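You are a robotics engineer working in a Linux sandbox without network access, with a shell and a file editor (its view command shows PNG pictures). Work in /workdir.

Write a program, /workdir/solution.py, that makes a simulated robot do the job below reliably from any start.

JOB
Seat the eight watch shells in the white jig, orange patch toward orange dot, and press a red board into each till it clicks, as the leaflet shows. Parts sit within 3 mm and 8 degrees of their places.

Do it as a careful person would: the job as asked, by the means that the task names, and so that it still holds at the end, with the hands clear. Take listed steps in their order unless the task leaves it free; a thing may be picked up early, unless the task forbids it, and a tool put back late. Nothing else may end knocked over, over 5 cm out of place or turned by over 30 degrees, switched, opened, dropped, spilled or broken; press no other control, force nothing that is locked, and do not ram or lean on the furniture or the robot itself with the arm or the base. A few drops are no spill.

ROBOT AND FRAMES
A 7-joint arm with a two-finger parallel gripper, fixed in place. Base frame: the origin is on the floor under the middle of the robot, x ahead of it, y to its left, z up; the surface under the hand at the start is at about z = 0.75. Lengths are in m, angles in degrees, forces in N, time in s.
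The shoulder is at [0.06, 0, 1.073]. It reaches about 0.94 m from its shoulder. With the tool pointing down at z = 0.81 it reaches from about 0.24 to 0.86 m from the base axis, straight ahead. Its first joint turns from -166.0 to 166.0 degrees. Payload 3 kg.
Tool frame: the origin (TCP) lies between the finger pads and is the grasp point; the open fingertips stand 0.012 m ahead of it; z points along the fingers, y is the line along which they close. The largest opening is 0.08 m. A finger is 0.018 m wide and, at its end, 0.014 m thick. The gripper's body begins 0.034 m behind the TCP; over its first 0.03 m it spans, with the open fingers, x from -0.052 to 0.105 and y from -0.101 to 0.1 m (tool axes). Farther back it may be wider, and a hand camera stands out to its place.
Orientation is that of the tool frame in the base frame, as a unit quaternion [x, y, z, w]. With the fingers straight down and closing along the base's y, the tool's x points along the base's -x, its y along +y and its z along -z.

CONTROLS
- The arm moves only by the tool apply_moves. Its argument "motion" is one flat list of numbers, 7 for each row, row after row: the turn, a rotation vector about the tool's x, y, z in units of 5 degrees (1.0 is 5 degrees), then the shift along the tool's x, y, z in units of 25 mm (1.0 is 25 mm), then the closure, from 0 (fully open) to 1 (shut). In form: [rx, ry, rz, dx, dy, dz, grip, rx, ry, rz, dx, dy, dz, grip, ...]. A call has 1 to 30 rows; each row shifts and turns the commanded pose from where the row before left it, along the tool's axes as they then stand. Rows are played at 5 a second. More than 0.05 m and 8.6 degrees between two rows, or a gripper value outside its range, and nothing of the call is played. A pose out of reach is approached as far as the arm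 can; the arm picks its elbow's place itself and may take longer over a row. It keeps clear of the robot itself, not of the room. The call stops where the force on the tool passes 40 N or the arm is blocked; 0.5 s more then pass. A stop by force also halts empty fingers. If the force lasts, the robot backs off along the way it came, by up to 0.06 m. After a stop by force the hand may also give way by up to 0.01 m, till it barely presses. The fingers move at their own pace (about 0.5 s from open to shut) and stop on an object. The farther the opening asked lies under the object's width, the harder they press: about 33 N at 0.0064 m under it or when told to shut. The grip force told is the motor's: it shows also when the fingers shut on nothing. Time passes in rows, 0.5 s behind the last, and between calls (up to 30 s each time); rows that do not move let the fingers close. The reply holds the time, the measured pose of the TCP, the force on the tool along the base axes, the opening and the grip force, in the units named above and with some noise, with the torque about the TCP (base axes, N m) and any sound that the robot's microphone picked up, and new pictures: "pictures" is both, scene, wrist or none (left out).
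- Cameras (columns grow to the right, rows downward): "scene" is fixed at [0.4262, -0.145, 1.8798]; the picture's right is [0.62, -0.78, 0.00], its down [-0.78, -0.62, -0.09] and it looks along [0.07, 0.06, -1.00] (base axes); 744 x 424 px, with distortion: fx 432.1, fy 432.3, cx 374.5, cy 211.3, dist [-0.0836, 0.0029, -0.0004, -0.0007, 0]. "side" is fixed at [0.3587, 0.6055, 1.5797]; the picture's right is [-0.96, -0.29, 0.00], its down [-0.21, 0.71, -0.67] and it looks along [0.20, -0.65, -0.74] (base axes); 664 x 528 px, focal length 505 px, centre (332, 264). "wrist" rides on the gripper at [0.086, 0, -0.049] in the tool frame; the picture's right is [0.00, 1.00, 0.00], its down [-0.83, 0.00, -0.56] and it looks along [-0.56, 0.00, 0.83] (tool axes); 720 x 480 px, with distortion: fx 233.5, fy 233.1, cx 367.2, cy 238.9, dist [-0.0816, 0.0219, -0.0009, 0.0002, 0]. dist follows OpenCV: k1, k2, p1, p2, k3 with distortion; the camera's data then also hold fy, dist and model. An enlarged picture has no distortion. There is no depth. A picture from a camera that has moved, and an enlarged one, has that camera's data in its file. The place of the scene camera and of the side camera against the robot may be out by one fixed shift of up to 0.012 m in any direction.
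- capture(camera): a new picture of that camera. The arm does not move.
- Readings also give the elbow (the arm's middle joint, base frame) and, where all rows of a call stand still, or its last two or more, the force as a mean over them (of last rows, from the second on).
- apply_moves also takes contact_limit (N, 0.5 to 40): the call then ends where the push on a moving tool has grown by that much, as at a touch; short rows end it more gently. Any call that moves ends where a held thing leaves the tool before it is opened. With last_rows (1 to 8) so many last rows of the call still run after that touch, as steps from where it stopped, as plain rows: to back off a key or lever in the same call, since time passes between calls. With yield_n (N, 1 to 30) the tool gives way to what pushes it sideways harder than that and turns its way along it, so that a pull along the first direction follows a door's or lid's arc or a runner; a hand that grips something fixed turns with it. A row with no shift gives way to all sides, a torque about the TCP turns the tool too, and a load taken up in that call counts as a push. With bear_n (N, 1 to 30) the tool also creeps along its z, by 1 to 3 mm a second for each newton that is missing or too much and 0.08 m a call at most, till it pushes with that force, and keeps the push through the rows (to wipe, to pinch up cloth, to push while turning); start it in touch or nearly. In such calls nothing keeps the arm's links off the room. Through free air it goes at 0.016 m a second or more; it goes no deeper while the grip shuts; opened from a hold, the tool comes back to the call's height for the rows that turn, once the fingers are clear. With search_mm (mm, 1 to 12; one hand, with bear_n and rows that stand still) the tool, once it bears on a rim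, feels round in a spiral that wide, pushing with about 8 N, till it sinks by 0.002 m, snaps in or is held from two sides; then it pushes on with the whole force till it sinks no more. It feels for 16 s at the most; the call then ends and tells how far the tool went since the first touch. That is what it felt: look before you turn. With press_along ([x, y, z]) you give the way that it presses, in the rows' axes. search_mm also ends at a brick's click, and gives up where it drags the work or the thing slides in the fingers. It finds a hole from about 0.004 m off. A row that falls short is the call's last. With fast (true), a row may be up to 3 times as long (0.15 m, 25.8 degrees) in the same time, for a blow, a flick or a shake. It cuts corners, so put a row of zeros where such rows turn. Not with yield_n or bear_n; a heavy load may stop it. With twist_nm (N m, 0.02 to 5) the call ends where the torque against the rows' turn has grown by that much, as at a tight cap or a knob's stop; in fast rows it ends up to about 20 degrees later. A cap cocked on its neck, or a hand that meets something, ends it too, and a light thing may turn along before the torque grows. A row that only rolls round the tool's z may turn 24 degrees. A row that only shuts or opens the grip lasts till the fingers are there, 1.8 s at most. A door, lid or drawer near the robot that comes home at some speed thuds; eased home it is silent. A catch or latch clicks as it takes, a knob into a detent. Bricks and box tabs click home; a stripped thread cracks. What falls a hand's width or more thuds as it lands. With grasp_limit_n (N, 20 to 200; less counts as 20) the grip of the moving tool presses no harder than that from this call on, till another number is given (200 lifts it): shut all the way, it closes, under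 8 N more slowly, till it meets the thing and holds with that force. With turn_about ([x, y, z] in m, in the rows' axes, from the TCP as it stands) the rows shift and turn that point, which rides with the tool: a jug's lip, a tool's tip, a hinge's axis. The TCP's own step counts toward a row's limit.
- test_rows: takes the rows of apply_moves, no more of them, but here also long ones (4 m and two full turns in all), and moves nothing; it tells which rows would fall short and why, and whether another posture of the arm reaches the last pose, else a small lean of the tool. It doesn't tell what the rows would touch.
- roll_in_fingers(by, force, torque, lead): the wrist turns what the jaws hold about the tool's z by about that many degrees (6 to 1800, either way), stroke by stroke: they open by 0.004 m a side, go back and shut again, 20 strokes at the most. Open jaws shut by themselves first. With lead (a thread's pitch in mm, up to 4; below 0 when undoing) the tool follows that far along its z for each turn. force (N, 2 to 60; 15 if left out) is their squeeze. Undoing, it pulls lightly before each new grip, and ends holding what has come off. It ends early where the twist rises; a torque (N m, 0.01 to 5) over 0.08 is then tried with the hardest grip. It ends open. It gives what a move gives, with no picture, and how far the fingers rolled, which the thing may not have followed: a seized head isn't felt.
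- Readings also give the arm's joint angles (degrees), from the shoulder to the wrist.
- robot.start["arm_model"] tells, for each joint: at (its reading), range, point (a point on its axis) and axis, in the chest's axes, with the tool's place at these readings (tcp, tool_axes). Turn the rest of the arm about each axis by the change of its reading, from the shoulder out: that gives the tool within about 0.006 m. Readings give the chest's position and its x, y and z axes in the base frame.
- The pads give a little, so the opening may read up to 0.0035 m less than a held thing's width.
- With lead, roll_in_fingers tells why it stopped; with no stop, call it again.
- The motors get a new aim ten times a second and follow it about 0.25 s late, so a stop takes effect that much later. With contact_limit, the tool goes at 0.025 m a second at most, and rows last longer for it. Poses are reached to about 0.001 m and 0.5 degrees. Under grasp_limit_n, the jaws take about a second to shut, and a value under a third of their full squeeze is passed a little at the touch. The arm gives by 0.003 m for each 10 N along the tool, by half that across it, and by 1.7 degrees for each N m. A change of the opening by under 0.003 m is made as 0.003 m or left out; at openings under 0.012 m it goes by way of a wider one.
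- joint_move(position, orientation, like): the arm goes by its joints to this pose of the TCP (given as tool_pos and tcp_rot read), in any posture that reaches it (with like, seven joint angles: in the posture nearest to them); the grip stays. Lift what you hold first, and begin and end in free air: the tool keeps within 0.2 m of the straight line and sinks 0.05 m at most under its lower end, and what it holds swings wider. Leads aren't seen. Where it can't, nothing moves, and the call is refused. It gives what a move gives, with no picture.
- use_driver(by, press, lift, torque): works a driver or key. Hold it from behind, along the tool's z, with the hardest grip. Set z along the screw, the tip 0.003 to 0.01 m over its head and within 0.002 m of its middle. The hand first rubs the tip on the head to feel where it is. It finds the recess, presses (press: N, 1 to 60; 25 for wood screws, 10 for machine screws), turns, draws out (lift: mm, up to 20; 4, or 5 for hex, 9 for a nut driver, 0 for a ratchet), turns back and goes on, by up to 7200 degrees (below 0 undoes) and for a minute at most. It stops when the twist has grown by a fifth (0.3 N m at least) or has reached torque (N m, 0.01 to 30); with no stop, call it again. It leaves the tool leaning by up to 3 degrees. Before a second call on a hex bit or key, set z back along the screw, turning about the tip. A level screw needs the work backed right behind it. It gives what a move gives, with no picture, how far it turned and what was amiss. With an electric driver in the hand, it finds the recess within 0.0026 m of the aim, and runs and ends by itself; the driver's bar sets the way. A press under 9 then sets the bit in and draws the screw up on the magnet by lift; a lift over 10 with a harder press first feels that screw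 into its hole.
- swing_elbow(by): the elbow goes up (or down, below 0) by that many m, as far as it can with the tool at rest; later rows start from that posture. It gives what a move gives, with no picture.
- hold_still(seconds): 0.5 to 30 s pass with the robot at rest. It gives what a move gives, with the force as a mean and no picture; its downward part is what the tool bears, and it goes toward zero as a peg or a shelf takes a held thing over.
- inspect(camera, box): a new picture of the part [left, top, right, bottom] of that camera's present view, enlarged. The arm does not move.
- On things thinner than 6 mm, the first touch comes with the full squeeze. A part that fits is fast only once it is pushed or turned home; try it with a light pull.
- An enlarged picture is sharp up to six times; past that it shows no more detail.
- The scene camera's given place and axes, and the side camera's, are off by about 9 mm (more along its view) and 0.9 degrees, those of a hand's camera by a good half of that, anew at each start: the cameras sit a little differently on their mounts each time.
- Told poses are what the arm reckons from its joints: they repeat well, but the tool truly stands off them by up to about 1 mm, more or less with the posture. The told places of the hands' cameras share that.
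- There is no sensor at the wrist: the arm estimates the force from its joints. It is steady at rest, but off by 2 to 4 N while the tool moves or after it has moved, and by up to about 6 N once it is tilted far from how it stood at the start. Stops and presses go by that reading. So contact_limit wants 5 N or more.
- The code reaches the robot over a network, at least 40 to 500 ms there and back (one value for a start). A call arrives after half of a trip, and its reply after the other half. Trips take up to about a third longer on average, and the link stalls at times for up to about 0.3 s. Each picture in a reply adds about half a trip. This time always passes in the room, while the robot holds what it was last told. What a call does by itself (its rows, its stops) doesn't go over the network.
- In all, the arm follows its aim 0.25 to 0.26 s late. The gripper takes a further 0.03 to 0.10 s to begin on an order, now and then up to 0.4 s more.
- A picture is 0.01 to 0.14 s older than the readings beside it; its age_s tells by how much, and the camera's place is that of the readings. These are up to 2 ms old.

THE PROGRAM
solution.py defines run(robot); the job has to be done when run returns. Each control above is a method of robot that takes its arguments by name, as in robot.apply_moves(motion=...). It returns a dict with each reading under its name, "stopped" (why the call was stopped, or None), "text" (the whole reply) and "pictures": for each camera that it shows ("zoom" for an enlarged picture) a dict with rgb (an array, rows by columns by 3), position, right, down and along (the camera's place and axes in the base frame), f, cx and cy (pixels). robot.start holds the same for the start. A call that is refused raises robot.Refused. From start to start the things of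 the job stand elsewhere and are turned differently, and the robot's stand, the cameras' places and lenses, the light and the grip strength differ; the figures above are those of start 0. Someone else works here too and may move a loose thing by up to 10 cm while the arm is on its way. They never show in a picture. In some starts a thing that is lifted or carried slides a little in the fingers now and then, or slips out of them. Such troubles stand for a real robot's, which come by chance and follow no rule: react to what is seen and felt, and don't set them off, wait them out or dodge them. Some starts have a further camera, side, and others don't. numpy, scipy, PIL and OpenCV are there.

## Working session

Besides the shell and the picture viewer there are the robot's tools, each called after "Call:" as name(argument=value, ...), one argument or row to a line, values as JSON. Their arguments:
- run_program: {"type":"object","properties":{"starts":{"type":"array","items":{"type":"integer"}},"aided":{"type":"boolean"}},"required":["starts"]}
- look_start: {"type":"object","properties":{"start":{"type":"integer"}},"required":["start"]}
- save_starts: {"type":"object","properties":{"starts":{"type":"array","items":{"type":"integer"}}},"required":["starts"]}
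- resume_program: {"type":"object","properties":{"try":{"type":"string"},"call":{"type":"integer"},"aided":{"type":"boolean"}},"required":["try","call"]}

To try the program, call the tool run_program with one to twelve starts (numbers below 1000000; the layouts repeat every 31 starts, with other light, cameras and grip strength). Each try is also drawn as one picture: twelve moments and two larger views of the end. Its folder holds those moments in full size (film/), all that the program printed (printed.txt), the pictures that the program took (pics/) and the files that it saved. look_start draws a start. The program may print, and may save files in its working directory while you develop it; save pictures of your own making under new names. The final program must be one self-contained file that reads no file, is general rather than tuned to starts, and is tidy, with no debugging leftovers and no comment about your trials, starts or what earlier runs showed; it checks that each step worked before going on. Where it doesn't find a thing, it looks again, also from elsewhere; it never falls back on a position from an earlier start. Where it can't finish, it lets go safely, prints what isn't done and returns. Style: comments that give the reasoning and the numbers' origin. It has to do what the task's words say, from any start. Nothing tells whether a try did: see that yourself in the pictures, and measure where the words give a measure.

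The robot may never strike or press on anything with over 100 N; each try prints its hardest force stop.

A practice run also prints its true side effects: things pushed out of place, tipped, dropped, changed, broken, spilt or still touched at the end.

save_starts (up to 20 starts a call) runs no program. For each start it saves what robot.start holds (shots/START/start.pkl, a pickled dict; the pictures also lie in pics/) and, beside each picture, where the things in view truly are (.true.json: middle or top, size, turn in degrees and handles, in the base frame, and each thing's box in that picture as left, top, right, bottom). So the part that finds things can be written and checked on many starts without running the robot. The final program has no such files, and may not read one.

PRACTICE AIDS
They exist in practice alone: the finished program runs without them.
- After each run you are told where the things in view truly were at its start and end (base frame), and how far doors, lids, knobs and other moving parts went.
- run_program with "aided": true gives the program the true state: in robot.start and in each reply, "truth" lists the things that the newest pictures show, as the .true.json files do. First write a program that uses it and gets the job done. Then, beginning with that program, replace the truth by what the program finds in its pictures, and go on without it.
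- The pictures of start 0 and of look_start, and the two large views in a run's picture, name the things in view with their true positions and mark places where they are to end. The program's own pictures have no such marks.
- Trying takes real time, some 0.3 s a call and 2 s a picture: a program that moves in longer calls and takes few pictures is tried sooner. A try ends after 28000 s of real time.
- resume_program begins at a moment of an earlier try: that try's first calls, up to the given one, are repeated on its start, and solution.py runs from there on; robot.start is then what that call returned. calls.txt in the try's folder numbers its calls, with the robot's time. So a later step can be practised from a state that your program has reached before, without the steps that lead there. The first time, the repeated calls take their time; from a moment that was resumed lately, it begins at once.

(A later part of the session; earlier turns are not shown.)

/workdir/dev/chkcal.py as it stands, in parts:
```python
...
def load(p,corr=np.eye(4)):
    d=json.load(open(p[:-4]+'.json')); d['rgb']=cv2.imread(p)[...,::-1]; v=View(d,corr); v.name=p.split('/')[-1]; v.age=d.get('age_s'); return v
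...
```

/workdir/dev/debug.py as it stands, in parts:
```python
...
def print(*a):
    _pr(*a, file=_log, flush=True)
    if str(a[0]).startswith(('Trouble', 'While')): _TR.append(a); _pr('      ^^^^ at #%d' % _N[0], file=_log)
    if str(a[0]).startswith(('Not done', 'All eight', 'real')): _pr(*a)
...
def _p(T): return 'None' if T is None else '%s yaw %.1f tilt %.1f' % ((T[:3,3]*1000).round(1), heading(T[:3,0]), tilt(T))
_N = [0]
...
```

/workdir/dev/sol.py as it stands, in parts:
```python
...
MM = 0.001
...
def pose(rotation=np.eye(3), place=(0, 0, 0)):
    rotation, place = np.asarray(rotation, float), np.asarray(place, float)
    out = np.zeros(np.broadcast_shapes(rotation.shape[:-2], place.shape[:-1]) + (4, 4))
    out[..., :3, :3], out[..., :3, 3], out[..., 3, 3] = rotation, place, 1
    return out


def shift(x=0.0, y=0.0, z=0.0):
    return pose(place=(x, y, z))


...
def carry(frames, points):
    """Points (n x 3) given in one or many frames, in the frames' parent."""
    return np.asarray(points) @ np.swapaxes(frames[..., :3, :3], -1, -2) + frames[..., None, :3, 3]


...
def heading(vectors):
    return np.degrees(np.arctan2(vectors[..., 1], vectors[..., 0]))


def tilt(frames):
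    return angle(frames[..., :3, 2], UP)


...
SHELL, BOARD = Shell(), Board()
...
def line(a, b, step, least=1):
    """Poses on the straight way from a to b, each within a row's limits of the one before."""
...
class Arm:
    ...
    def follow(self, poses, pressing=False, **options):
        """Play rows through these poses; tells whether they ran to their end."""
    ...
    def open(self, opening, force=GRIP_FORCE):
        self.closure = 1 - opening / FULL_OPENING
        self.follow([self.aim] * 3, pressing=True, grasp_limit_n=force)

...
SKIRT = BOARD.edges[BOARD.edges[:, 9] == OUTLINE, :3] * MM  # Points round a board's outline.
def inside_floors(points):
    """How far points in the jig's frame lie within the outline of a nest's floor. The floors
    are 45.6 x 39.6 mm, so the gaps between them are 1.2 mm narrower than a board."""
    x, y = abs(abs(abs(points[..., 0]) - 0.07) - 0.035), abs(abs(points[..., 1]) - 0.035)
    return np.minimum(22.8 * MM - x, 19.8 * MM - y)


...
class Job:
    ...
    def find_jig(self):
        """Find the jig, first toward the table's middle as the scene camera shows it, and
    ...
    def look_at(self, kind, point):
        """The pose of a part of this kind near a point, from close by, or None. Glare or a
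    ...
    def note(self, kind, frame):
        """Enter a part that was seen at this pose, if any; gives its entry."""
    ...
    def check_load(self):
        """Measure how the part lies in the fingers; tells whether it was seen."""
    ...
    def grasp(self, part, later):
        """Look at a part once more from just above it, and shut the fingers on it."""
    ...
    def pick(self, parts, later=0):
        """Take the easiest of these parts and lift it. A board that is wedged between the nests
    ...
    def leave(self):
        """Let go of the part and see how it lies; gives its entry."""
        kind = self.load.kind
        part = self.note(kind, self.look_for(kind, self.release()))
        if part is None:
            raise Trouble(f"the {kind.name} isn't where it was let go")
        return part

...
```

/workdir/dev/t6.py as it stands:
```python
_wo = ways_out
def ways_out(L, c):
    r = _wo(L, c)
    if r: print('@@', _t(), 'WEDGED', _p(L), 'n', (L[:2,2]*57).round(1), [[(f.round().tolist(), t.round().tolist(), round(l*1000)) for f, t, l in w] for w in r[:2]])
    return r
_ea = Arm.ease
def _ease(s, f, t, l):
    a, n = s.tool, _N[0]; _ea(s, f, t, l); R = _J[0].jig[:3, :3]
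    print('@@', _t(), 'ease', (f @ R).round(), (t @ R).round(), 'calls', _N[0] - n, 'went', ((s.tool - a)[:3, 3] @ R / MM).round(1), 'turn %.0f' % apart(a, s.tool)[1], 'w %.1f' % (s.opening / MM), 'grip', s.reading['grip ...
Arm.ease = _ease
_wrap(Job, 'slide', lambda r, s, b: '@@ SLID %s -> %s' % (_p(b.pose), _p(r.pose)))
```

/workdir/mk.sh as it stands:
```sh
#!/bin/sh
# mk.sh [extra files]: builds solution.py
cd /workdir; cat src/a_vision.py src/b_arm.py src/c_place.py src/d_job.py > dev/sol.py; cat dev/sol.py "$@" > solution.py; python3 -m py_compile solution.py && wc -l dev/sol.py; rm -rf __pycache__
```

```bash
cd /workdir && for d in runs/022_start{12,43,74,105,136,167,198,229} runs/023_start{12,43,136,198} runs/024_start{12,74,136}; do echo "== $d"; cat $d/printed.txt $d/log.txt 2>/dev/null | grep '@@' | sed 's/  */ /g' | cut -c1-150 | awk '{a[NR]=$0} END{s=int(NR/5)+1; for(i=2;i<=NR;i+=s) print a[i]; print a[NR]}'; done | head -130
```

```text
== runs/022_start12
@@ 87 start [ 68.6 -15.1 -0.3] yaw -78.8 tilt 3.3 n [3.2 0.9] motor [ 48.2 -24.2 4. ] F [1. 3. 1.] w 2.7 h [0. 7.] 
@@ 122 (-20, 8, 0)(0, 0, -2) [ 68.7 -19.5 -0.2] yaw -96.2 tilt 2.9 n [ 2.7 -1. ] motor [ 46.5 -22.2 3.8] F [-20. 9. -0.] w 2.7 h [-1. 7.] 
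@@ 157 (-12, 22, 0)(0, 0, 0) [ 68.6 -19.2 -0.1] yaw -95.8 tilt 2.7 n [ 2.6 -0.7] motor [ 46.3 -22. 3.9] F [-11. 23. -1.] w 2.7 h [-0. 7.] 
@@ 192 (-12, 22, 0)(0, 0, 0) [ 68.8 -19.3 -0.4] yaw -95.6 tilt 2.9 n [ 2.7 -0.8] motor [ 46.6 -22.2 3.6] F [-13. 22. 1.] w 2.7 h [-1. 7.] 
@@ 227 (-12, 22, 0)(0, 0, 0) [ 68.5 -19.1 -0.4] yaw -95.6 tilt 2.9 n [ 2.7 -1. ] motor [ 46.3 -22. 3.6] F [-13. 22. 1.] w 2.7 h [-1. 7.] 
@@ 236 (0, 0, 0)(0, 0, 0) [ 68.4 -19.3 -0.4] yaw -95.7 tilt 2.9 n [ 2.8 -0.7] motor [ 46.2 -22.1 3.7] F [-1. -0. 4.] w 2.6 h [-0. 7.] 
== runs/022_start43
@@ 78 start [ 69.2 -14.7 -0.4] yaw -79.1 tilt 3.2 n [3.1 0.7] motor [ 48.7 -23.8 3.9] F [ 2. 3. -2.] w 2.6 h [1. 8.] 
@@ 114 (-14, 20, 0)(0, 0, -6) [ 69. -18.3 -0.6] yaw -94.2 tilt 2.9 n [ 2.7 -0.9] motor [ 46.9 -21.8 3.4] F [-12. 20. -1.] w 2.9 h [1. 8.] 
@@ 151 (-14, 20, 0)(0, 0, -2) [ 69.4 -18.9 -0.4] yaw -96.0 tilt 2.8 n [ 2.7 -0.9] motor [ 47.1 -21.6 3.6] F [-14. 21. -1.] w 2.9 h [0. 8.] 
@@ 188 (-14, 20, 0)(0, 0, -2) [ 69.1 -19.1 -0.3] yaw -95.9 tilt 3.0 n [ 2.8 -1. ] motor [ 46.9 -21.8 3.7] F [-15. 18. 0.] w 2.9 h [0. 8.] 
@@ 224 (-14, 20, 0)(0, 0, -2) [ 69.3 -19. -0.3] yaw -95.9 tilt 2.8 n [ 2.6 -1. ] motor [ 47. -21.8 3.7] F [-13. 20. -1.] w 2.9 h [0. 7.] 
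@@ 234 (0, 0, 0)(0, 0, 0) [ 68.8 -19. -0.2] yaw -95.4 tilt 3.0 n [ 2.8 -1. ] motor [ 46.6 -21.9 3.9] F [-2. 2. 1.] w 2.6 h [0. 7.] 
== runs/022_start74
@@ 90 start [ 68.9 -14.9 -0.4] yaw -79.2 tilt 3.2 n [3. 1.1] motor [ 48.4 -23.9 3.8] F [-3. 3. -1.] w 2.5 h [-1. 9.] 
@@ 125 (-25, 0, 0)(0, 0, -3) [ 69. -19.7 -0.4] yaw -96.5 tilt 2.9 n [ 2.8 -0.6] motor [ 46.7 -22.2 3.6] F [-26. -2. -0.] w 2.8 h [-4. 9.] 
@@ 160 (-10, 24, 4)(0, 0, 0) [ 68.9 -19.1 -0.5] yaw -95.6 tilt 2.8 n [ 2.8 -0.3] motor [ 46.7 -21.9 3.6] F [-10. 23. 5.] w 2.8 h [-4. 8.] 
@@ 195 (-10, 24, 4)(0, 0, 0) [ 68.9 -18.8 -0.2] yaw -95.5 tilt 2.8 n [ 2.7 -0.4] motor [ 46.7 -21.7 3.9] F [-11. 23. 4.] w 2.8 h [-4. 8.] 
@@ 230 (-10, 24, 4)(0, 0, 0) [ 68.9 -18.8 -0.1] yaw -95.4 tilt 2.9 n [ 2.8 -0.4] motor [ 46.7 -21.8 4. ] F [-10. 26. 1.] w 2.8 h [-4. 8.] 
@@ 239 (0, 0, 0)(0, 0, 0) [ 68.9 -19. -0.5] yaw -95.4 tilt 2.9 n [ 2.9 -0.5] motor [ 46.7 -21.9 3.6] F [-1. 2. 2.] w 2.5 h [-4. 8.] 
== runs/022_start105
@@ 70 start [ 68.9 -14.8 -0.4] yaw -79.1 tilt 3.0 n [2.9 0.6] motor [ 48.5 -23.9 3.7] F [ 0. 4. -0.] w 2.6 h [-0. 8.] 
@@ 102 (-16, 16, 4)(0, 0, -4) [ 68.8 -19. -0.6] yaw -94.8 tilt 3.0 n [ 2.8 -1. ] motor [ 46.6 -22.3 3.5] F [-14. 17. 5.] w 3.0 h [-0. 8.] 
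@@ 135 (-16, 16, 4)(0, 0, 0) [ 68.7 -19.3 -0.6] yaw -95.8 tilt 2.7 n [ 2.6 -0.9] motor [ 46.5 -22.1 3.4] F [-16. 17. 3.] w 2.6 h [-0. 8.] 
@@ 168 (-16, 16, 4)(0, 0, 0) [ 68.5 -19.4 -0.5] yaw -95.9 tilt 2.6 n [ 2.5 -0.8] motor [ 46.3 -22.1 3.5] F [-16. 17. 3.] w 2.6 h [-0. 8.] 
@@ 201 (-16, 16, 4)(0, 0, 0) [ 68.6 -19.4 -0.6] yaw -95.6 tilt 2.9 n [ 2.7 -1. ] motor [ 46.4 -22.2 3.4] F [-16. 17. 3.] w 2.6 h [-0. 8.] 
@@ 209 (0, 0, 0)(0, 0, 0) [ 68.5 -19.5 -0.1] yaw -95.4 tilt 3.0 n [ 2.9 -0.9] motor [ 46.3 -22.5 3.9] F [-3. 2. 0.] w 2.6 h [-0. 8.] 
== runs/022_start136

== runs/022_start167
@@ 88 start [ 69.3 -14.6 -0.3] yaw -79.4 tilt 3.1 n [3. 0.8] motor [ 48.8 -23.5 3.9] F [-0. 3. -1.] w 2.7 h [0. 7.] 
@@ 104 (0, -26, 0)(0, 0, -6) [ 69.5 -17.4 -0.4] yaw -90.9 tilt 3.0 n [ 2.8 -0.8] motor [ 47.6 -22.2 3.7] F [ 2. -29. 2.] w 2.7 h [0. 8.] 
@@ 120 (0, -26, 0)(0, 0, 1) [ 69.1 -20. -0.2] yaw -92.5 tilt 3.0 n [ 2.9 -0.6] motor [ 47.1 -24. 3.9] F [ 0. -25. -1.] w 2.8 h [1. 8.] 
@@ 137 (16, 0, 20)(0, 0, 0) [ 69.5 -21.6 -0.6] yaw -92.2 tilt 2.8 n [ 2.8 -0.2] motor [ 47.5 -25.7 3.5] F [11. -6. 14.] w 2.7 h [0. 8.] 
@@ 145 (18, 14, 20)(-4, 0, 0) [ 69.5 -20.9 -0.7] yaw -90.7 tilt 2.9 n [2.9 0. ] motor [ 47.7 -25.7 3.5] F [10. 14. 14.] w 2.4 h [ 6. 13.] 
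== runs/022_start198
@@ 78 start [ 68.9 -14.6 -0.3] yaw -79.2 tilt 3.2 n [3. 0.9] motor [ 48.4 -23.5 4. ] F [4. 1. 1.] w 2.5 h [1. 7.] 
@@ 103 (-14, 0, 0)(0, 0, 0) [ 68.9 -18. -0.2] yaw -92.7 tilt 2.9 n [ 2.9 -0.6] motor [ 46.9 -22. 3.8] F [-13. 1. -0.] w 2.5 h [1. 7.] 
@@ 128 (14, 18, 18)(-4, 0, 0) [ 69. -18. -0.5] yaw -92.6 tilt 3.0 n [ 2.9 -0.5] motor [ 46.9 -22. 3.7] F [12. 18. 16.] w 2.8 h [1. 7.] 
@@ 145 (0, 0, 0)(0, 0, 0) [ 68.7 -17.5 -0.1] yaw -90.7 tilt 2.9 n [ 2.8 -0.4] motor [ 46.8 -22.3 3.9] F [2. 4. 6.] w 2.5 h [1. 7.] 
== runs/022_start229

== runs/023_start12
@@ 81 22 [ 68.9 -15.6 -0.4] yaw -80.3 tilt 3.2 n [3.1 1. ] motor [ 48.3 -24.1 3.9] F [14. -2. 2.] tool [ 35.4 -33.8 16.5] 
@@ 108 29 [ 68.5 -16.6 -0.5] yaw -86.5 tilt 3.2 n [ 3.1 -0.4] motor [ 47. -22.9 3.6] F [30. -0. -7.] tool [ 46.8 -33.4 19.2] 
@@ 134 36 [ 68.6 -18. -0.4] yaw -90.9 tilt 3.0 n [ 2.9 -0.7] motor [ 46.7 -22.7 3.7] F [36. 2. -8.] tool [ 47. -33.3 19.3] 
@@ 160 36 [ 68.5 -18.3 -0.4] yaw -90.7 tilt 3.2 n [ 3.2 -0.5] motor [ 46.7 -23. 3.8] F [ 12. -11. -1.] tool [ 78.2 -29.3 19.7] UNSEEN
@@ 160 36 [ 68.5 -18.3 -0.4] yaw -90.7 tilt 3.2 n [ 3.2 -0.5] motor [ 46.7 -23. 3.8] F [ 12. -11. -1.] tool [ 78.2 -29.3 19.7] UNSEEN
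== runs/023_start43
@@ 83 36 [ 69.7 -15.7 -0.3] yaw -80.1 tilt 3.1 n [2.9 1. ] motor [ 49.1 -24.4 3.9] F [12. -1. -1.] tool [ 36. -33.1 17.1] 
@@ 102 36 [ 69.3 -16.1 -0.4] yaw -84.2 tilt 3.1 n [ 3.1 -0.2] motor [ 48.1 -23.3 3.7] F [13. -1. -8.] tool [ 55.9 -32.4 19.8] 
@@ 120 36 [ 69.4 -15.3 -0.3] yaw -83.0 tilt 3.2 n [ 3.2 -0.1] motor [ 48.4 -22.9 3.9] F [33. 1. -8.] tool [ 61.1 -32. 19.7] 
@@ 138 36 [ 68.9 -16. -0.6] yaw -85.8 tilt 3.3 n [ 3.2 -0.4] motor [ 47.6 -22.7 3.6] F [ 12. -10. -3.] tool [ 74.8 -27.7 21.6] 
@@ 147 36 [ 70.9 -14.7 -0.8] yaw -3.9 tilt 24.8 n [ -9.6 -21.9] motor [ 75.3 -36.4 -5.9] F [ 0. 1. -5.] tool [ 90.5 -31.2 19.6] 
== runs/023_start136
@@ 85 start [ 68.7 -14.9 -0.2] yaw -79.3 tilt 3.1 n [3. 0.9] motor [ 48.2 -23.9 4. ] F [ 1. 4. -1.] w 2.5 h [1. 7.] 
@@ 112 (36, 0, 0)(0, 0, -5) [ 69.4 -16.2 -0.5] yaw -80.1 tilt 3.2 n [3. 1.1] motor [ 48.8 -24.8 3.8] F [36. -1. 0.] w 2.9 h [1. 8.] 
@@ 139 (36, 0, 0)(0, 0, -5) [ 69.8 -18.7 -0.3] yaw -80.0 tilt 3.2 n [2.9 1.3] motor [ 49.2 -27.4 4. ] F [36. -0. 0.] w 2.9 h [0. 7.] 
@@ 157 (0, 0, 0)(0, 0, 0) [ 70.1 -20.3 -0.7] yaw -79.2 tilt 3.3 n [3.1 1.2] motor [ 49.6 -29.3 3.6] F [10. 1. 0.] w 2.5 h [0. 8.] 
== runs/023_start198
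@@ 78 start [ 69.1 -14.8 -0. ] yaw -79.2 tilt 3.2 n [3.1 0.9] motor [ 48.6 -23.8 4.2] F [ 1. 5. -1.] w 2.5 h [0. 7.] 
@@ 102 (33, 0, -14)(0, 0, -5) [ 69.1 -15.3 0. ] yaw -82.8 tilt 3.5 n [3.5 0.2] motor [ 48.1 -23. 4.4] F [ 31. -1. -12.] w 2.8 h [1. 7.] 
@@ 127 (33, 0, -14)(0, 0, -4) [ 69.3 -15. -0.4] yaw -83.4 tilt 3.1 n [ 3. -0.5] motor [ 48.2 -22.6 3.7] F [ 33. -1. -13.] w 2.8 h [1. 8.] 
@@ 144 (0, 0, 0)(0, 0, 0) [ 69.1 -15.2 -0.3] yaw -83.5 tilt 3.1 n [ 3. -0.6] motor [ 48. -22.7 3.7] F [10. -4. -0.] w 2.5 h [1. 8.] 
== runs/024_start12
@@ 77 start [ 69. -14.6 -0.7] yaw -79.5 tilt 3.2 n [2.9 1.1] motor [ 48.5 -23.5 3.5] F [ 1. 5. -3.] w 2.6 h [-1. 10.] 
@@ 111 (14, -27, 0)(0, 0, -1) [ 69.2 -17.2 -0.4] yaw -84.2 tilt 2.9 n [ 2.8 -0.2] motor [ 48. -24.4 3.6] F [ 14. -25. 0.] w 2.6 h [-1. 10.] 
@@ 145 (14, -27, 0)(0, 0, 0) [ 69.7 -22.2 -1.1] yaw -84.8 tilt 2.9 n [ 2.8 -0.2] motor [ 48.5 -29.2 2.9] F [ 15. -25. 0.] w 2.6 h [-1. 11.] 
@@ 181 (24, -12, 0)(0, 0, -5) [ 69.5 -28.7 -0.8] yaw -86.3 tilt 3.1 n [3.1 0.3] motor [ 48. -35.1 3.4] F [ 24. -11. 1.] w 3.0 h [-0. 11.] 
@@ 207 (0, 0, 0)(0, 0, 0) [ 69.4 -31.2 -0.8] yaw -85.8 tilt 3.1 n [3.1 0.5] motor [ 48. -37.7 3.4] F [ 4. 2. -1.] w 2.6 h [ 2. 11.] 
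== runs/024_start74
@@ 97 start [ 68.9 -14.5 -0.1] yaw -79.2 tilt 3.7 n [3.5 1. ] motor [ 48.4 -23.5 4.3] F [ 0. 5. -4.] w 2.5 h [-1. 9.] 
@@ 132 (14, -27, 0)(0, 0, 0) [ 70.1 -21.5 -1. ] yaw -79.9 tilt 3.5 n [3.2 1.3] motor [ 49.5 -30.2 3.3] F [ 12. -27. -0.] w 2.5 h [-2. 10.] 
@@ 168 (14, -27, 0)(0, 0, -1) [ 69.9 -21.5 -1. ] yaw -79.4 tilt 3.4 n [3. 1.6] motor [ 49.3 -30.3 3.3] F [ 15. -27. 0.] w 2.5 h [-1. 10.] 
@@ 204 (24, -12, 0)(0, 0, -7) [ 69.7 -21.9 -0.4] yaw -79.8 tilt 3.9 n [3.4 1.9] motor [ 49.1 -30.6 4.2] F [ 24. -12. -0.] w 3.6 h [-0. 10.] 
@@ 213 (24, -12, 0)(0, 0, -7) [ 69.6 -22. -0.2] yaw -79.7 tilt 3.7 n [3.3 1.7] motor [ 49.1 -30.7 4.3] F [ 10. -14. -2.] w 2.8 h [ 9. 15.] 
== runs/024_start136
@@ 83 start [ 68.7 -14.6 -0.2] yaw -79.2 tilt 3.2 n [3.1 0.7] motor [ 48.2 -23.6 4. ] F [-1. 4. -3.] w 2.5 h [1. 7.] 
@@ 119 (18, -30, 0)(0, 0, 0) [ 69.7 -19.7 -0.3] yaw -85.7 tilt 2.9 n [ 2.9 -0.3] motor [ 48.3 -26.4 3.7] F [ 18. -29. 1.] w 2.5 h [0. 8.] 
@@ 154 (18, -30, 0)(0, 0, -1) [ 69.8 -26.8 -0.9] yaw -85.4 tilt 2.9 n [2.9 0.2] motor [ 48.5 -33.5 3.2] F [ 18. -27. -2.] w 2.5 h [0. 8.] UNSEEN
@@ 191 (28, -12, 0)(0, 0, -3) [ 70.1 -32.7 -0.7] yaw -86.6 tilt 3.5 n [3.4 0.3] motor [ 48.6 -38.9 3.7] F [ 29. -12. 0.] w 2.7 h [0. 8.] 
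@@ 218 (0, 0, 0)(0, 0, 0) [ 69.2 -36.1 -0.1] yaw -85.5 tilt 3.1 n [3. 0.4] motor [ 47.8 -42.7 4.1] F [ 5. -1. -0.] w 2.5 h [1. 8.] 
```

```bash
cd /workdir && cat dev/t7.py; for s in 12 43 74 105 136 167 198 229; do python3 -c "
import json,glob
f=sorted(glob.glob('runs/*_start$s/pics/000_wrist.json'))
print($s, json.load(open(f[-1]))['f'] if f else None)"; done; df -h . | tail -1; du -sh runs
```

```text
def work_loose(self):
    arm = self.arm; R = self.jig[:3, :3]
    def where(tag):
        ok = self.check_load(); L = inv(self.jig) @ arm.tool @ self.load.pose
        print('@@', '%.0f' % arm.reading['time_s'], tag, _p(L), 'n', (L[:2,2]*57).round(1), 'motor', (carry(L, [(0.005,-0.022,0.003)])[0]*1000).round(1), 'F', (-np.array(arm.reading['ft_force']) @ R).round(0), 'w %.1f' % (arm.opening*1000), 'h', ((self.load.pose @ shift(*BOARD.grip_at))[[0,2],3]*1000).round(0), '' if ok else 'UNSEEN')
        if wedged(L) < -MM: raise StopIteration
        return L
    arm.open(0, force=200); print('@@ grip', arm.reading['gripper_force'])
    S = [where('start')]; held = self.load.pose
    def go(f, lead0=(0,0,0), n=1, yaw=None):
        for _ in range(n):
            lead = lead0 if yaw is None else (*lead0[:2], int(np.clip(yaw - heading(S[0][:3,0]), -abs(lead0[2]), abs(lead0[2]))))
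            turned = R @ Rotation.from_rotvec(lead, degrees=True).as_matrix() @ (S[0] @ inv(held))[:3,:3]
            for i in range(5):
                lack = (R @ np.array(f, float) + arm.reading['ft_force']) / 4 * MM
                goal = pose(turned, arm.aim[:3, 3] + lack / max(1, norm(lack) / (2.5 * MM)))
                arm.follow(line(arm.aim, goal, MM, least=5), pressing=True)
            S[0] = where('%s%s' % (f, lead))
    k = int(np.argmin([norm(np.array(self.robot.start['tool_pos'][:2]) - p) for p in ((0.3923, -0.1102), (0.3801, -0.0668), (0.4797, 0.2245), (0.486, -0.068), (0.4348, 0.2152), (0.3402, -0.3457), (0.4127, -0.2548), (0.4012, -0.2727))]))
    try:
        for a in PLANS[k]: go(*a)
        go((0,0,0))
    except StopIteration:
        return
    self.release(); raise Trouble('stuck')
Job.work_loose = work_loose
_sg = Terrain.sightings
Terrain.sightings = lambda s, v: [(k, p) for k, p in _sg(s, v) if k is BOARD and norm(p - s.jig[:3, 3]) < 0.1]
def _run(robot):
    job = Job(robot); job.find_jig(); job.survey()
    try:
        job.pick(job.in_the_way()); job.check_load(); job.set_aside(); print('@@ done')
    except Trouble as t:
        print('Trouble', t); job.free_hand()
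12 None
43 None
74 None
105 None
136 None
167 None
198 None
229 None
/dev/vda        252G  8.1G   74G  10% /
6.3G	runs
```

```bash
cd /workdir && cat > dev/t15.py <<'E'


# ---- practice: the wedged board
def _run(robot):
    job = Job(robot); job.find_jig(); arm = job.arm; R = job.jig[:3, :3]
    part = job.note(BOARD, job.look_at(BOARD, carry(job.jig, [(0.069, -0.015, 0.001)])[0]))
    job.grasp(part, 0)
    def where(tag):
        ok = job.check_load(); L = inv(job.jig) @ arm.tool @ job.load.pose
        sk = carry(L, SKIRT); ins = inside_floors(sk)
        print('@@', '%.0f #%d' % (arm.reading['time_s'], _N[0]), tag, (L[:3,3]*1000).round(1), 'yaw %.1f' % heading(L[:3,0]), 'n', (L[:2,2]*57).round(1), 'motor', (carry(L, [BOARD.motor])[0]*1000).round(1),
              'under %.1f %.1f' % (ins[sk[:,0] < 0.07].max()*1000, ins[sk[:,0] > 0.07].max()*1000),
              'F', (-np.array(arm.reading['ft_force']) @ R).round(0), 'M', (-np.array(arm.reading['moment']) @ R).round(2), 'w %.1f' % (arm.opening*1000), 'h', ((job.load.pose @ shift(*BOARD.grip_at))[[0,2],3]*1000).round(0), '' if ok else 'UNSEEN')
        return L
    arm.open(0, force=200); print('@@ grip', arm.reading['gripper_force'])
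    S = [where('start')]; held = job.load.pose
    def go(f, lead0=(0,0,0), n=1, yaw=None, until=lambda L: False):
        for _ in range(n):
            lead = lead0 if yaw is None else (*lead0[:2], round(float(np.clip(1.5 * (yaw - heading(S[0][:3,0])), -abs(lead0[2]), abs(lead0[2]))), 1))
            turned = R @ Rotation.from_rotvec(lead, degrees=True).as_matrix() @ (S[0] @ inv(held))[:3,:3]
            for i in range(4):
                lack = (R @ np.array(f, float) + arm.reading['ft_force']) / 4 * MM
                goal = pose(turned, arm.aim[:3, 3] + lack / max(1, norm(lack) / (2.5 * MM)))
                arm.follow(line(arm.aim, goal, MM, least=5), pressing=True)
            S[0] = where('%s%s' % (f, lead))
            if until(S[0]): break
    k = int(np.argmin([norm(np.array(robot.start['tool_pos'][:2]) - p) for p in ((0.3923, -0.1102), (0.3801, -0.0668), (0.4797, 0.2245), (0.486, -0.068), (0.4348, 0.2152), (0.3402, -0.3457), (0.4127, -0.2548), (0.4012, -0.2727))]))
    try:
        for a in PLANS[k]: go(*a)
        go((0,0,0))
        if tilt(S[0]) > 5:
            job.pick([job.leave()]); print('@@ FREE')
        else:
            print('@@ left', _p(inv(job.jig) @ job.leave().pose))
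    except Trouble as t:
        print('@@ Trouble', t)
def _my(y): return lambda L: carry(L, [BOARD.motor])[0, 1] < y * MM
_up = lambda L: tilt(L) > 5
E
cat > dev/t15p.py <<'E'
PLANS = [
 [((8,-27,0),(0,0,5),14,-82,_my(-33)), ((18,-4,0),(0,0,-6),10,None,_up)],
 [((8,-27,0),(0,0,5),14,-81,_my(-33)), ((12,-12,0),(0,0,-6),10,None,_up)],
 [((14,-27,0),(0,0,5),14,-82,_my(-33)), ((26,0,0),(0,-3,-7),10,None,_up)],
 [((14,-27,0),(0,0,5),14,-80,_my(-29)), ((18,0,0),(0,0,-6),10,None,_up)],
]
E
./mk.sh dev/debug.py dev/t6.py dev/t15.py dev/t15p.py
```

```text
1736 dev/sol.py
```

Call:
run_program(
  starts=[12,43,74,105],
)

```text
start 12: the program ran to its end; ended at 200 s after 130 calls; force stops 0; side effects: none; picture: runs/061_start12/film.png
truly, at the start (base frame, m): bare watch shell middle [0.454, 0.31, 0.759], turned -86.0 degrees; bare watch shell middle [0.449, 0.236, 0.759], turned -93.0 degrees; bare watch shell middle [0.51, 0.306, 0.759], turned 76.0 degrees; bare watch shell middle [0.505, 0.232, 0.759], turned -96.0 degrees; bare watch shell middle [0.566, 0.303, 0.759], turned -104.0 degrees; bare watch shell middle [0.561, 0.229, 0.759], turned 90.0 degrees; bare watch shell middle [0.622, 0.299, 0.759], turned -95.0 degrees; bare watch shell middle [0.617, 0.226, 0.759], turned -84.0 degrees; red watch board middle [0.482, -0.362, 0.761], turned -91.0 degrees; red watch board middle [0.586, -0.11, 0.773], turned -169.0 degrees; red watch board middle [0.45, -0.058, 0.761], turned -41.0 degrees; red watch board middle [0.739, -0.496, 0.761], turned 3.0 degrees; red watch board middle [0.639, -0.499, 0.762], turned -23.0 degrees; red watch board middle [0.854, -0.324, 0.761], turned -171.0 degrees; red watch board middle [0.828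, -0.389, 0.761], turned 75.0 degrees; red watch board middle [0.696, -0.337, 0.773], turned 123.0 degrees
truly, at the end (base frame, m): bare watch shell middle [0.454, 0.31, 0.759], turned -86.0 degrees; bare watch shell middle [0.449, 0.236, 0.759], turned -93.0 degrees; bare watch shell middle [0.51, 0.306, 0.759], turned 76.0 degrees; bare watch shell middle [0.505, 0.232, 0.759], turned -96.0 degrees; bare watch shell middle [0.566, 0.303, 0.759], turned -104.0 degrees; bare watch shell middle [0.561, 0.229, 0.759], turned 90.0 degrees; bare watch shell middle [0.622, 0.299, 0.759], turned -95.0 degrees; bare watch shell middle [0.617, 0.226, 0.759], turned -84.0 degrees; red watch board middle [0.482, -0.362, 0.761], turned -91.0 degrees; red watch board middle [0.567, -0.109, 0.773], turned -176.0 degrees; red watch board middle [0.45, -0.058, 0.761], turned -41.0 degrees; red watch board middle [0.739, -0.496, 0.761], turned 3.0 degrees; red watch board middle [0.639, -0.499, 0.762], turned -23.0 degrees; red watch board middle [0.854, -0.324, 0.761], turned -171.0 degrees; red watch board middle [0.828, -0.389, 0.761], turned 75.0 degrees; red watch board middle [0.696, -0.337, 0.773], turned 123.0 degrees
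real 164 cpu 9 troubles 0

start 43: the program ran to its end; ended at 201 s after 126 calls; force stops 0; side effects: none; picture: runs/061_start43/film.png
truly, at the start (base frame, m): bare watch shell middle [0.454, 0.31, 0.759], turned -86.0 degrees; bare watch shell middle [0.449, 0.236, 0.759], turned -93.0 degrees; bare watch shell middle [0.51, 0.306, 0.759], turned 76.0 degrees; bare watch shell middle [0.505, 0.232, 0.759], turned -96.0 degrees; bare watch shell middle [0.566, 0.303, 0.759], turned -104.0 degrees; bare watch shell middle [0.561, 0.229, 0.759], turned 90.0 degrees; bare watch shell middle [0.622, 0.299, 0.759], turned -95.0 degrees; bare watch shell middle [0.617, 0.226, 0.759], turned -84.0 degrees; red watch board middle [0.482, -0.362, 0.761], turned -91.0 degrees; red watch board middle [0.586, -0.11, 0.773], turned -169.0 degrees; red watch board middle [0.45, -0.058, 0.761], turned -41.0 degrees; red watch board middle [0.739, -0.496, 0.761], turned 3.0 degrees; red watch board middle [0.639, -0.499, 0.762], turned -23.0 degrees; red watch board middle [0.854, -0.324, 0.761], turned -171.0 degrees; red watch board middle [0.828, -0.389, 0.761], turned 75.0 degrees; red watch board middle [0.696, -0.337, 0.773], turned 123.0 degrees
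truly, at the end (base frame, m): bare watch shell middle [0.454, 0.31, 0.759], turned -86.0 degrees; bare watch shell middle [0.449, 0.236, 0.759], turned -93.0 degrees; bare watch shell middle [0.51, 0.306, 0.759], turned 76.0 degrees; bare watch shell middle [0.505, 0.232, 0.759], turned -96.0 degrees; bare watch shell middle [0.566, 0.303, 0.759], turned -104.0 degrees; bare watch shell middle [0.561, 0.229, 0.759], turned 90.0 degrees; bare watch shell middle [0.622, 0.299, 0.759], turned -95.0 degrees; bare watch shell middle [0.617, 0.226, 0.759], turned -84.0 degrees; red watch board middle [0.482, -0.362, 0.761], turned -91.0 degrees; red watch board middle [0.565, -0.108, 0.773], turned 174.0 degrees; red watch board middle [0.45, -0.058, 0.761], turned -41.0 degrees; red watch board middle [0.739, -0.496, 0.761], turned 3.0 degrees; red watch board middle [0.639, -0.499, 0.762], turned -23.0 degrees; red watch board middle [0.854, -0.324, 0.761], turned -171.0 degrees; red watch board middle [0.828, -0.389, 0.761], turned 75.0 degrees; red watch board middle [0.696, -0.337, 0.773], turned 123.0 degrees
real 163 cpu 7 troubles 0

start 74: the program ran to its end; ended at 132 s after 79 calls; force stops 0; side effects: none; picture: runs/061_start74/film.png
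truly, at the start (base frame, m): bare watch shell middle [0.454, 0.31, 0.759], turned -86.0 degrees; bare watch shell middle [0.449, 0.236, 0.759], turned -93.0 degrees; bare watch shell middle [0.51, 0.306, 0.759], turned 76.0 degrees; bare watch shell middle [0.505, 0.232, 0.759], turned -96.0 degrees; bare watch shell middle [0.566, 0.303, 0.759], turned -104.0 degrees; bare watch shell middle [0.561, 0.229, 0.759], turned 90.0 degrees; bare watch shell middle [0.622, 0.299, 0.759], turned -95.0 degrees; bare watch shell middle [0.617, 0.226, 0.759], turned -84.0 degrees; red watch board middle [0.482, -0.362, 0.761], turned -91.0 degrees; red watch board middle [0.586, -0.11, 0.773], turned -169.0 degrees; red watch board middle [0.45, -0.058, 0.761], turned -41.0 degrees; red watch board middle [0.739, -0.496, 0.761], turned 3.0 degrees; red watch board middle [0.639, -0.499, 0.762], turned -23.0 degrees; red watch board middle [0.854, -0.324, 0.761], turned -171.0 degrees; red watch board middle [0.828, -0.389, 0.761], turned 75.0 degrees; red watch board middle [0.696, -0.337, 0.773], turned 123.0 degrees
truly, at the end (base frame, m): bare watch shell middle [0.454, 0.31, 0.759], turned -86.0 degrees; bare watch shell middle [0.449, 0.236, 0.759], turned -93.0 degrees; bare watch shell middle [0.51, 0.306, 0.759], turned 76.0 degrees; bare watch shell middle [0.505, 0.232, 0.759], turned -96.0 degrees; bare watch shell middle [0.566, 0.303, 0.759], turned -104.0 degrees; bare watch shell middle [0.561, 0.229, 0.759], turned 90.0 degrees; bare watch shell middle [0.622, 0.299, 0.759], turned -95.0 degrees; bare watch shell middle [0.617, 0.226, 0.759], turned -84.0 degrees; red watch board middle [0.482, -0.362, 0.761], turned -91.0 degrees; red watch board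 middle [0.574, -0.11, 0.773], turned -171.0 degrees; red watch board middle [0.45, -0.058, 0.761], turned -41.0 degrees; red watch board middle [0.739, -0.496, 0.761], turned 3.0 degrees; red watch board middle [0.639, -0.499, 0.762], turned -23.0 degrees; red watch board middle [0.854, -0.324, 0.761], turned -171.0 degrees; red watch board middle [0.828, -0.389, 0.761], turned 75.0 degrees; red watch board middle [0.696, -0.337, 0.773], turned 123.0 degrees
real 103 cpu 5 troubles 0

start 105: the program ran to its end; ended at 171 s after 118 calls; force stops 0; side effects: none; picture: runs/061_start105/film.png
truly, at the start (base frame, m): bare watch shell middle [0.454, 0.31, 0.759], turned -86.0 degrees; bare watch shell middle [0.449, 0.236, 0.759], turned -93.0 degrees; bare watch shell middle [0.51, 0.306, 0.759], turned 76.0 degrees; bare watch shell middle [0.505, 0.232, 0.759], turned -96.0 degrees; bare watch shell middle [0.566, 0.303, 0.759], turned -104.0 degrees; bare watch shell middle [0.561, 0.229, 0.759], turned 90.0 degrees; bare watch shell middle [0.622, 0.299, 0.759], turned -95.0 degrees; bare watch shell middle [0.617, 0.226, 0.759], turned -84.0 degrees; red watch board middle [0.482, -0.362, 0.761], turned -91.0 degrees; red watch board middle [0.586, -0.11, 0.773], turned -169.0 degrees; red watch board middle [0.45, -0.058, 0.761], turned -41.0 degrees; red watch board middle [0.739, -0.496, 0.761], turned 3.0 degrees; red watch board middle [0.639, -0.499, 0.762], turned -23.0 degrees; red watch board middle [0.854, -0.324, 0.761], turned -171.0 degrees; red watch board middle [0.828, -0.389, 0.761], turned 75.0 degrees; red watch board middle [0.696, -0.337, 0.773], turned 123.0 degrees
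truly, at the end (base frame, m): bare watch shell middle [0.454, 0.31, 0.759], turned -86.0 degrees; bare watch shell middle [0.449, 0.236, 0.759], turned -93.0 degrees; bare watch shell middle [0.51, 0.306, 0.759], turned 76.0 degrees; bare watch shell middle [0.505, 0.232, 0.759], turned -96.0 degrees; bare watch shell middle [0.566, 0.303, 0.759], turned -104.0 degrees; bare watch shell middle [0.561, 0.229, 0.759], turned 90.0 degrees; bare watch shell middle [0.622, 0.299, 0.759], turned -95.0 degrees; bare watch shell middle [0.617, 0.226, 0.759], turned -84.0 degrees; red watch board middle [0.482, -0.362, 0.761], turned -91.0 degrees; red watch board middle [0.573, -0.11, 0.773], turned -173.0 degrees; red watch board middle [0.45, -0.058, 0.761], turned -41.0 degrees; red watch board middle [0.739, -0.496, 0.761], turned 3.0 degrees; red watch board middle [0.639, -0.499, 0.762], turned -23.0 degrees; red watch board middle [0.854, -0.324, 0.761], turned -171.0 degrees; red watch board middle [0.828, -0.389, 0.761], turned 75.0 degrees; red watch board middle [0.696, -0.337, 0.773], turned 123.0 degrees
real 139 cpu 7 troubles 0
```

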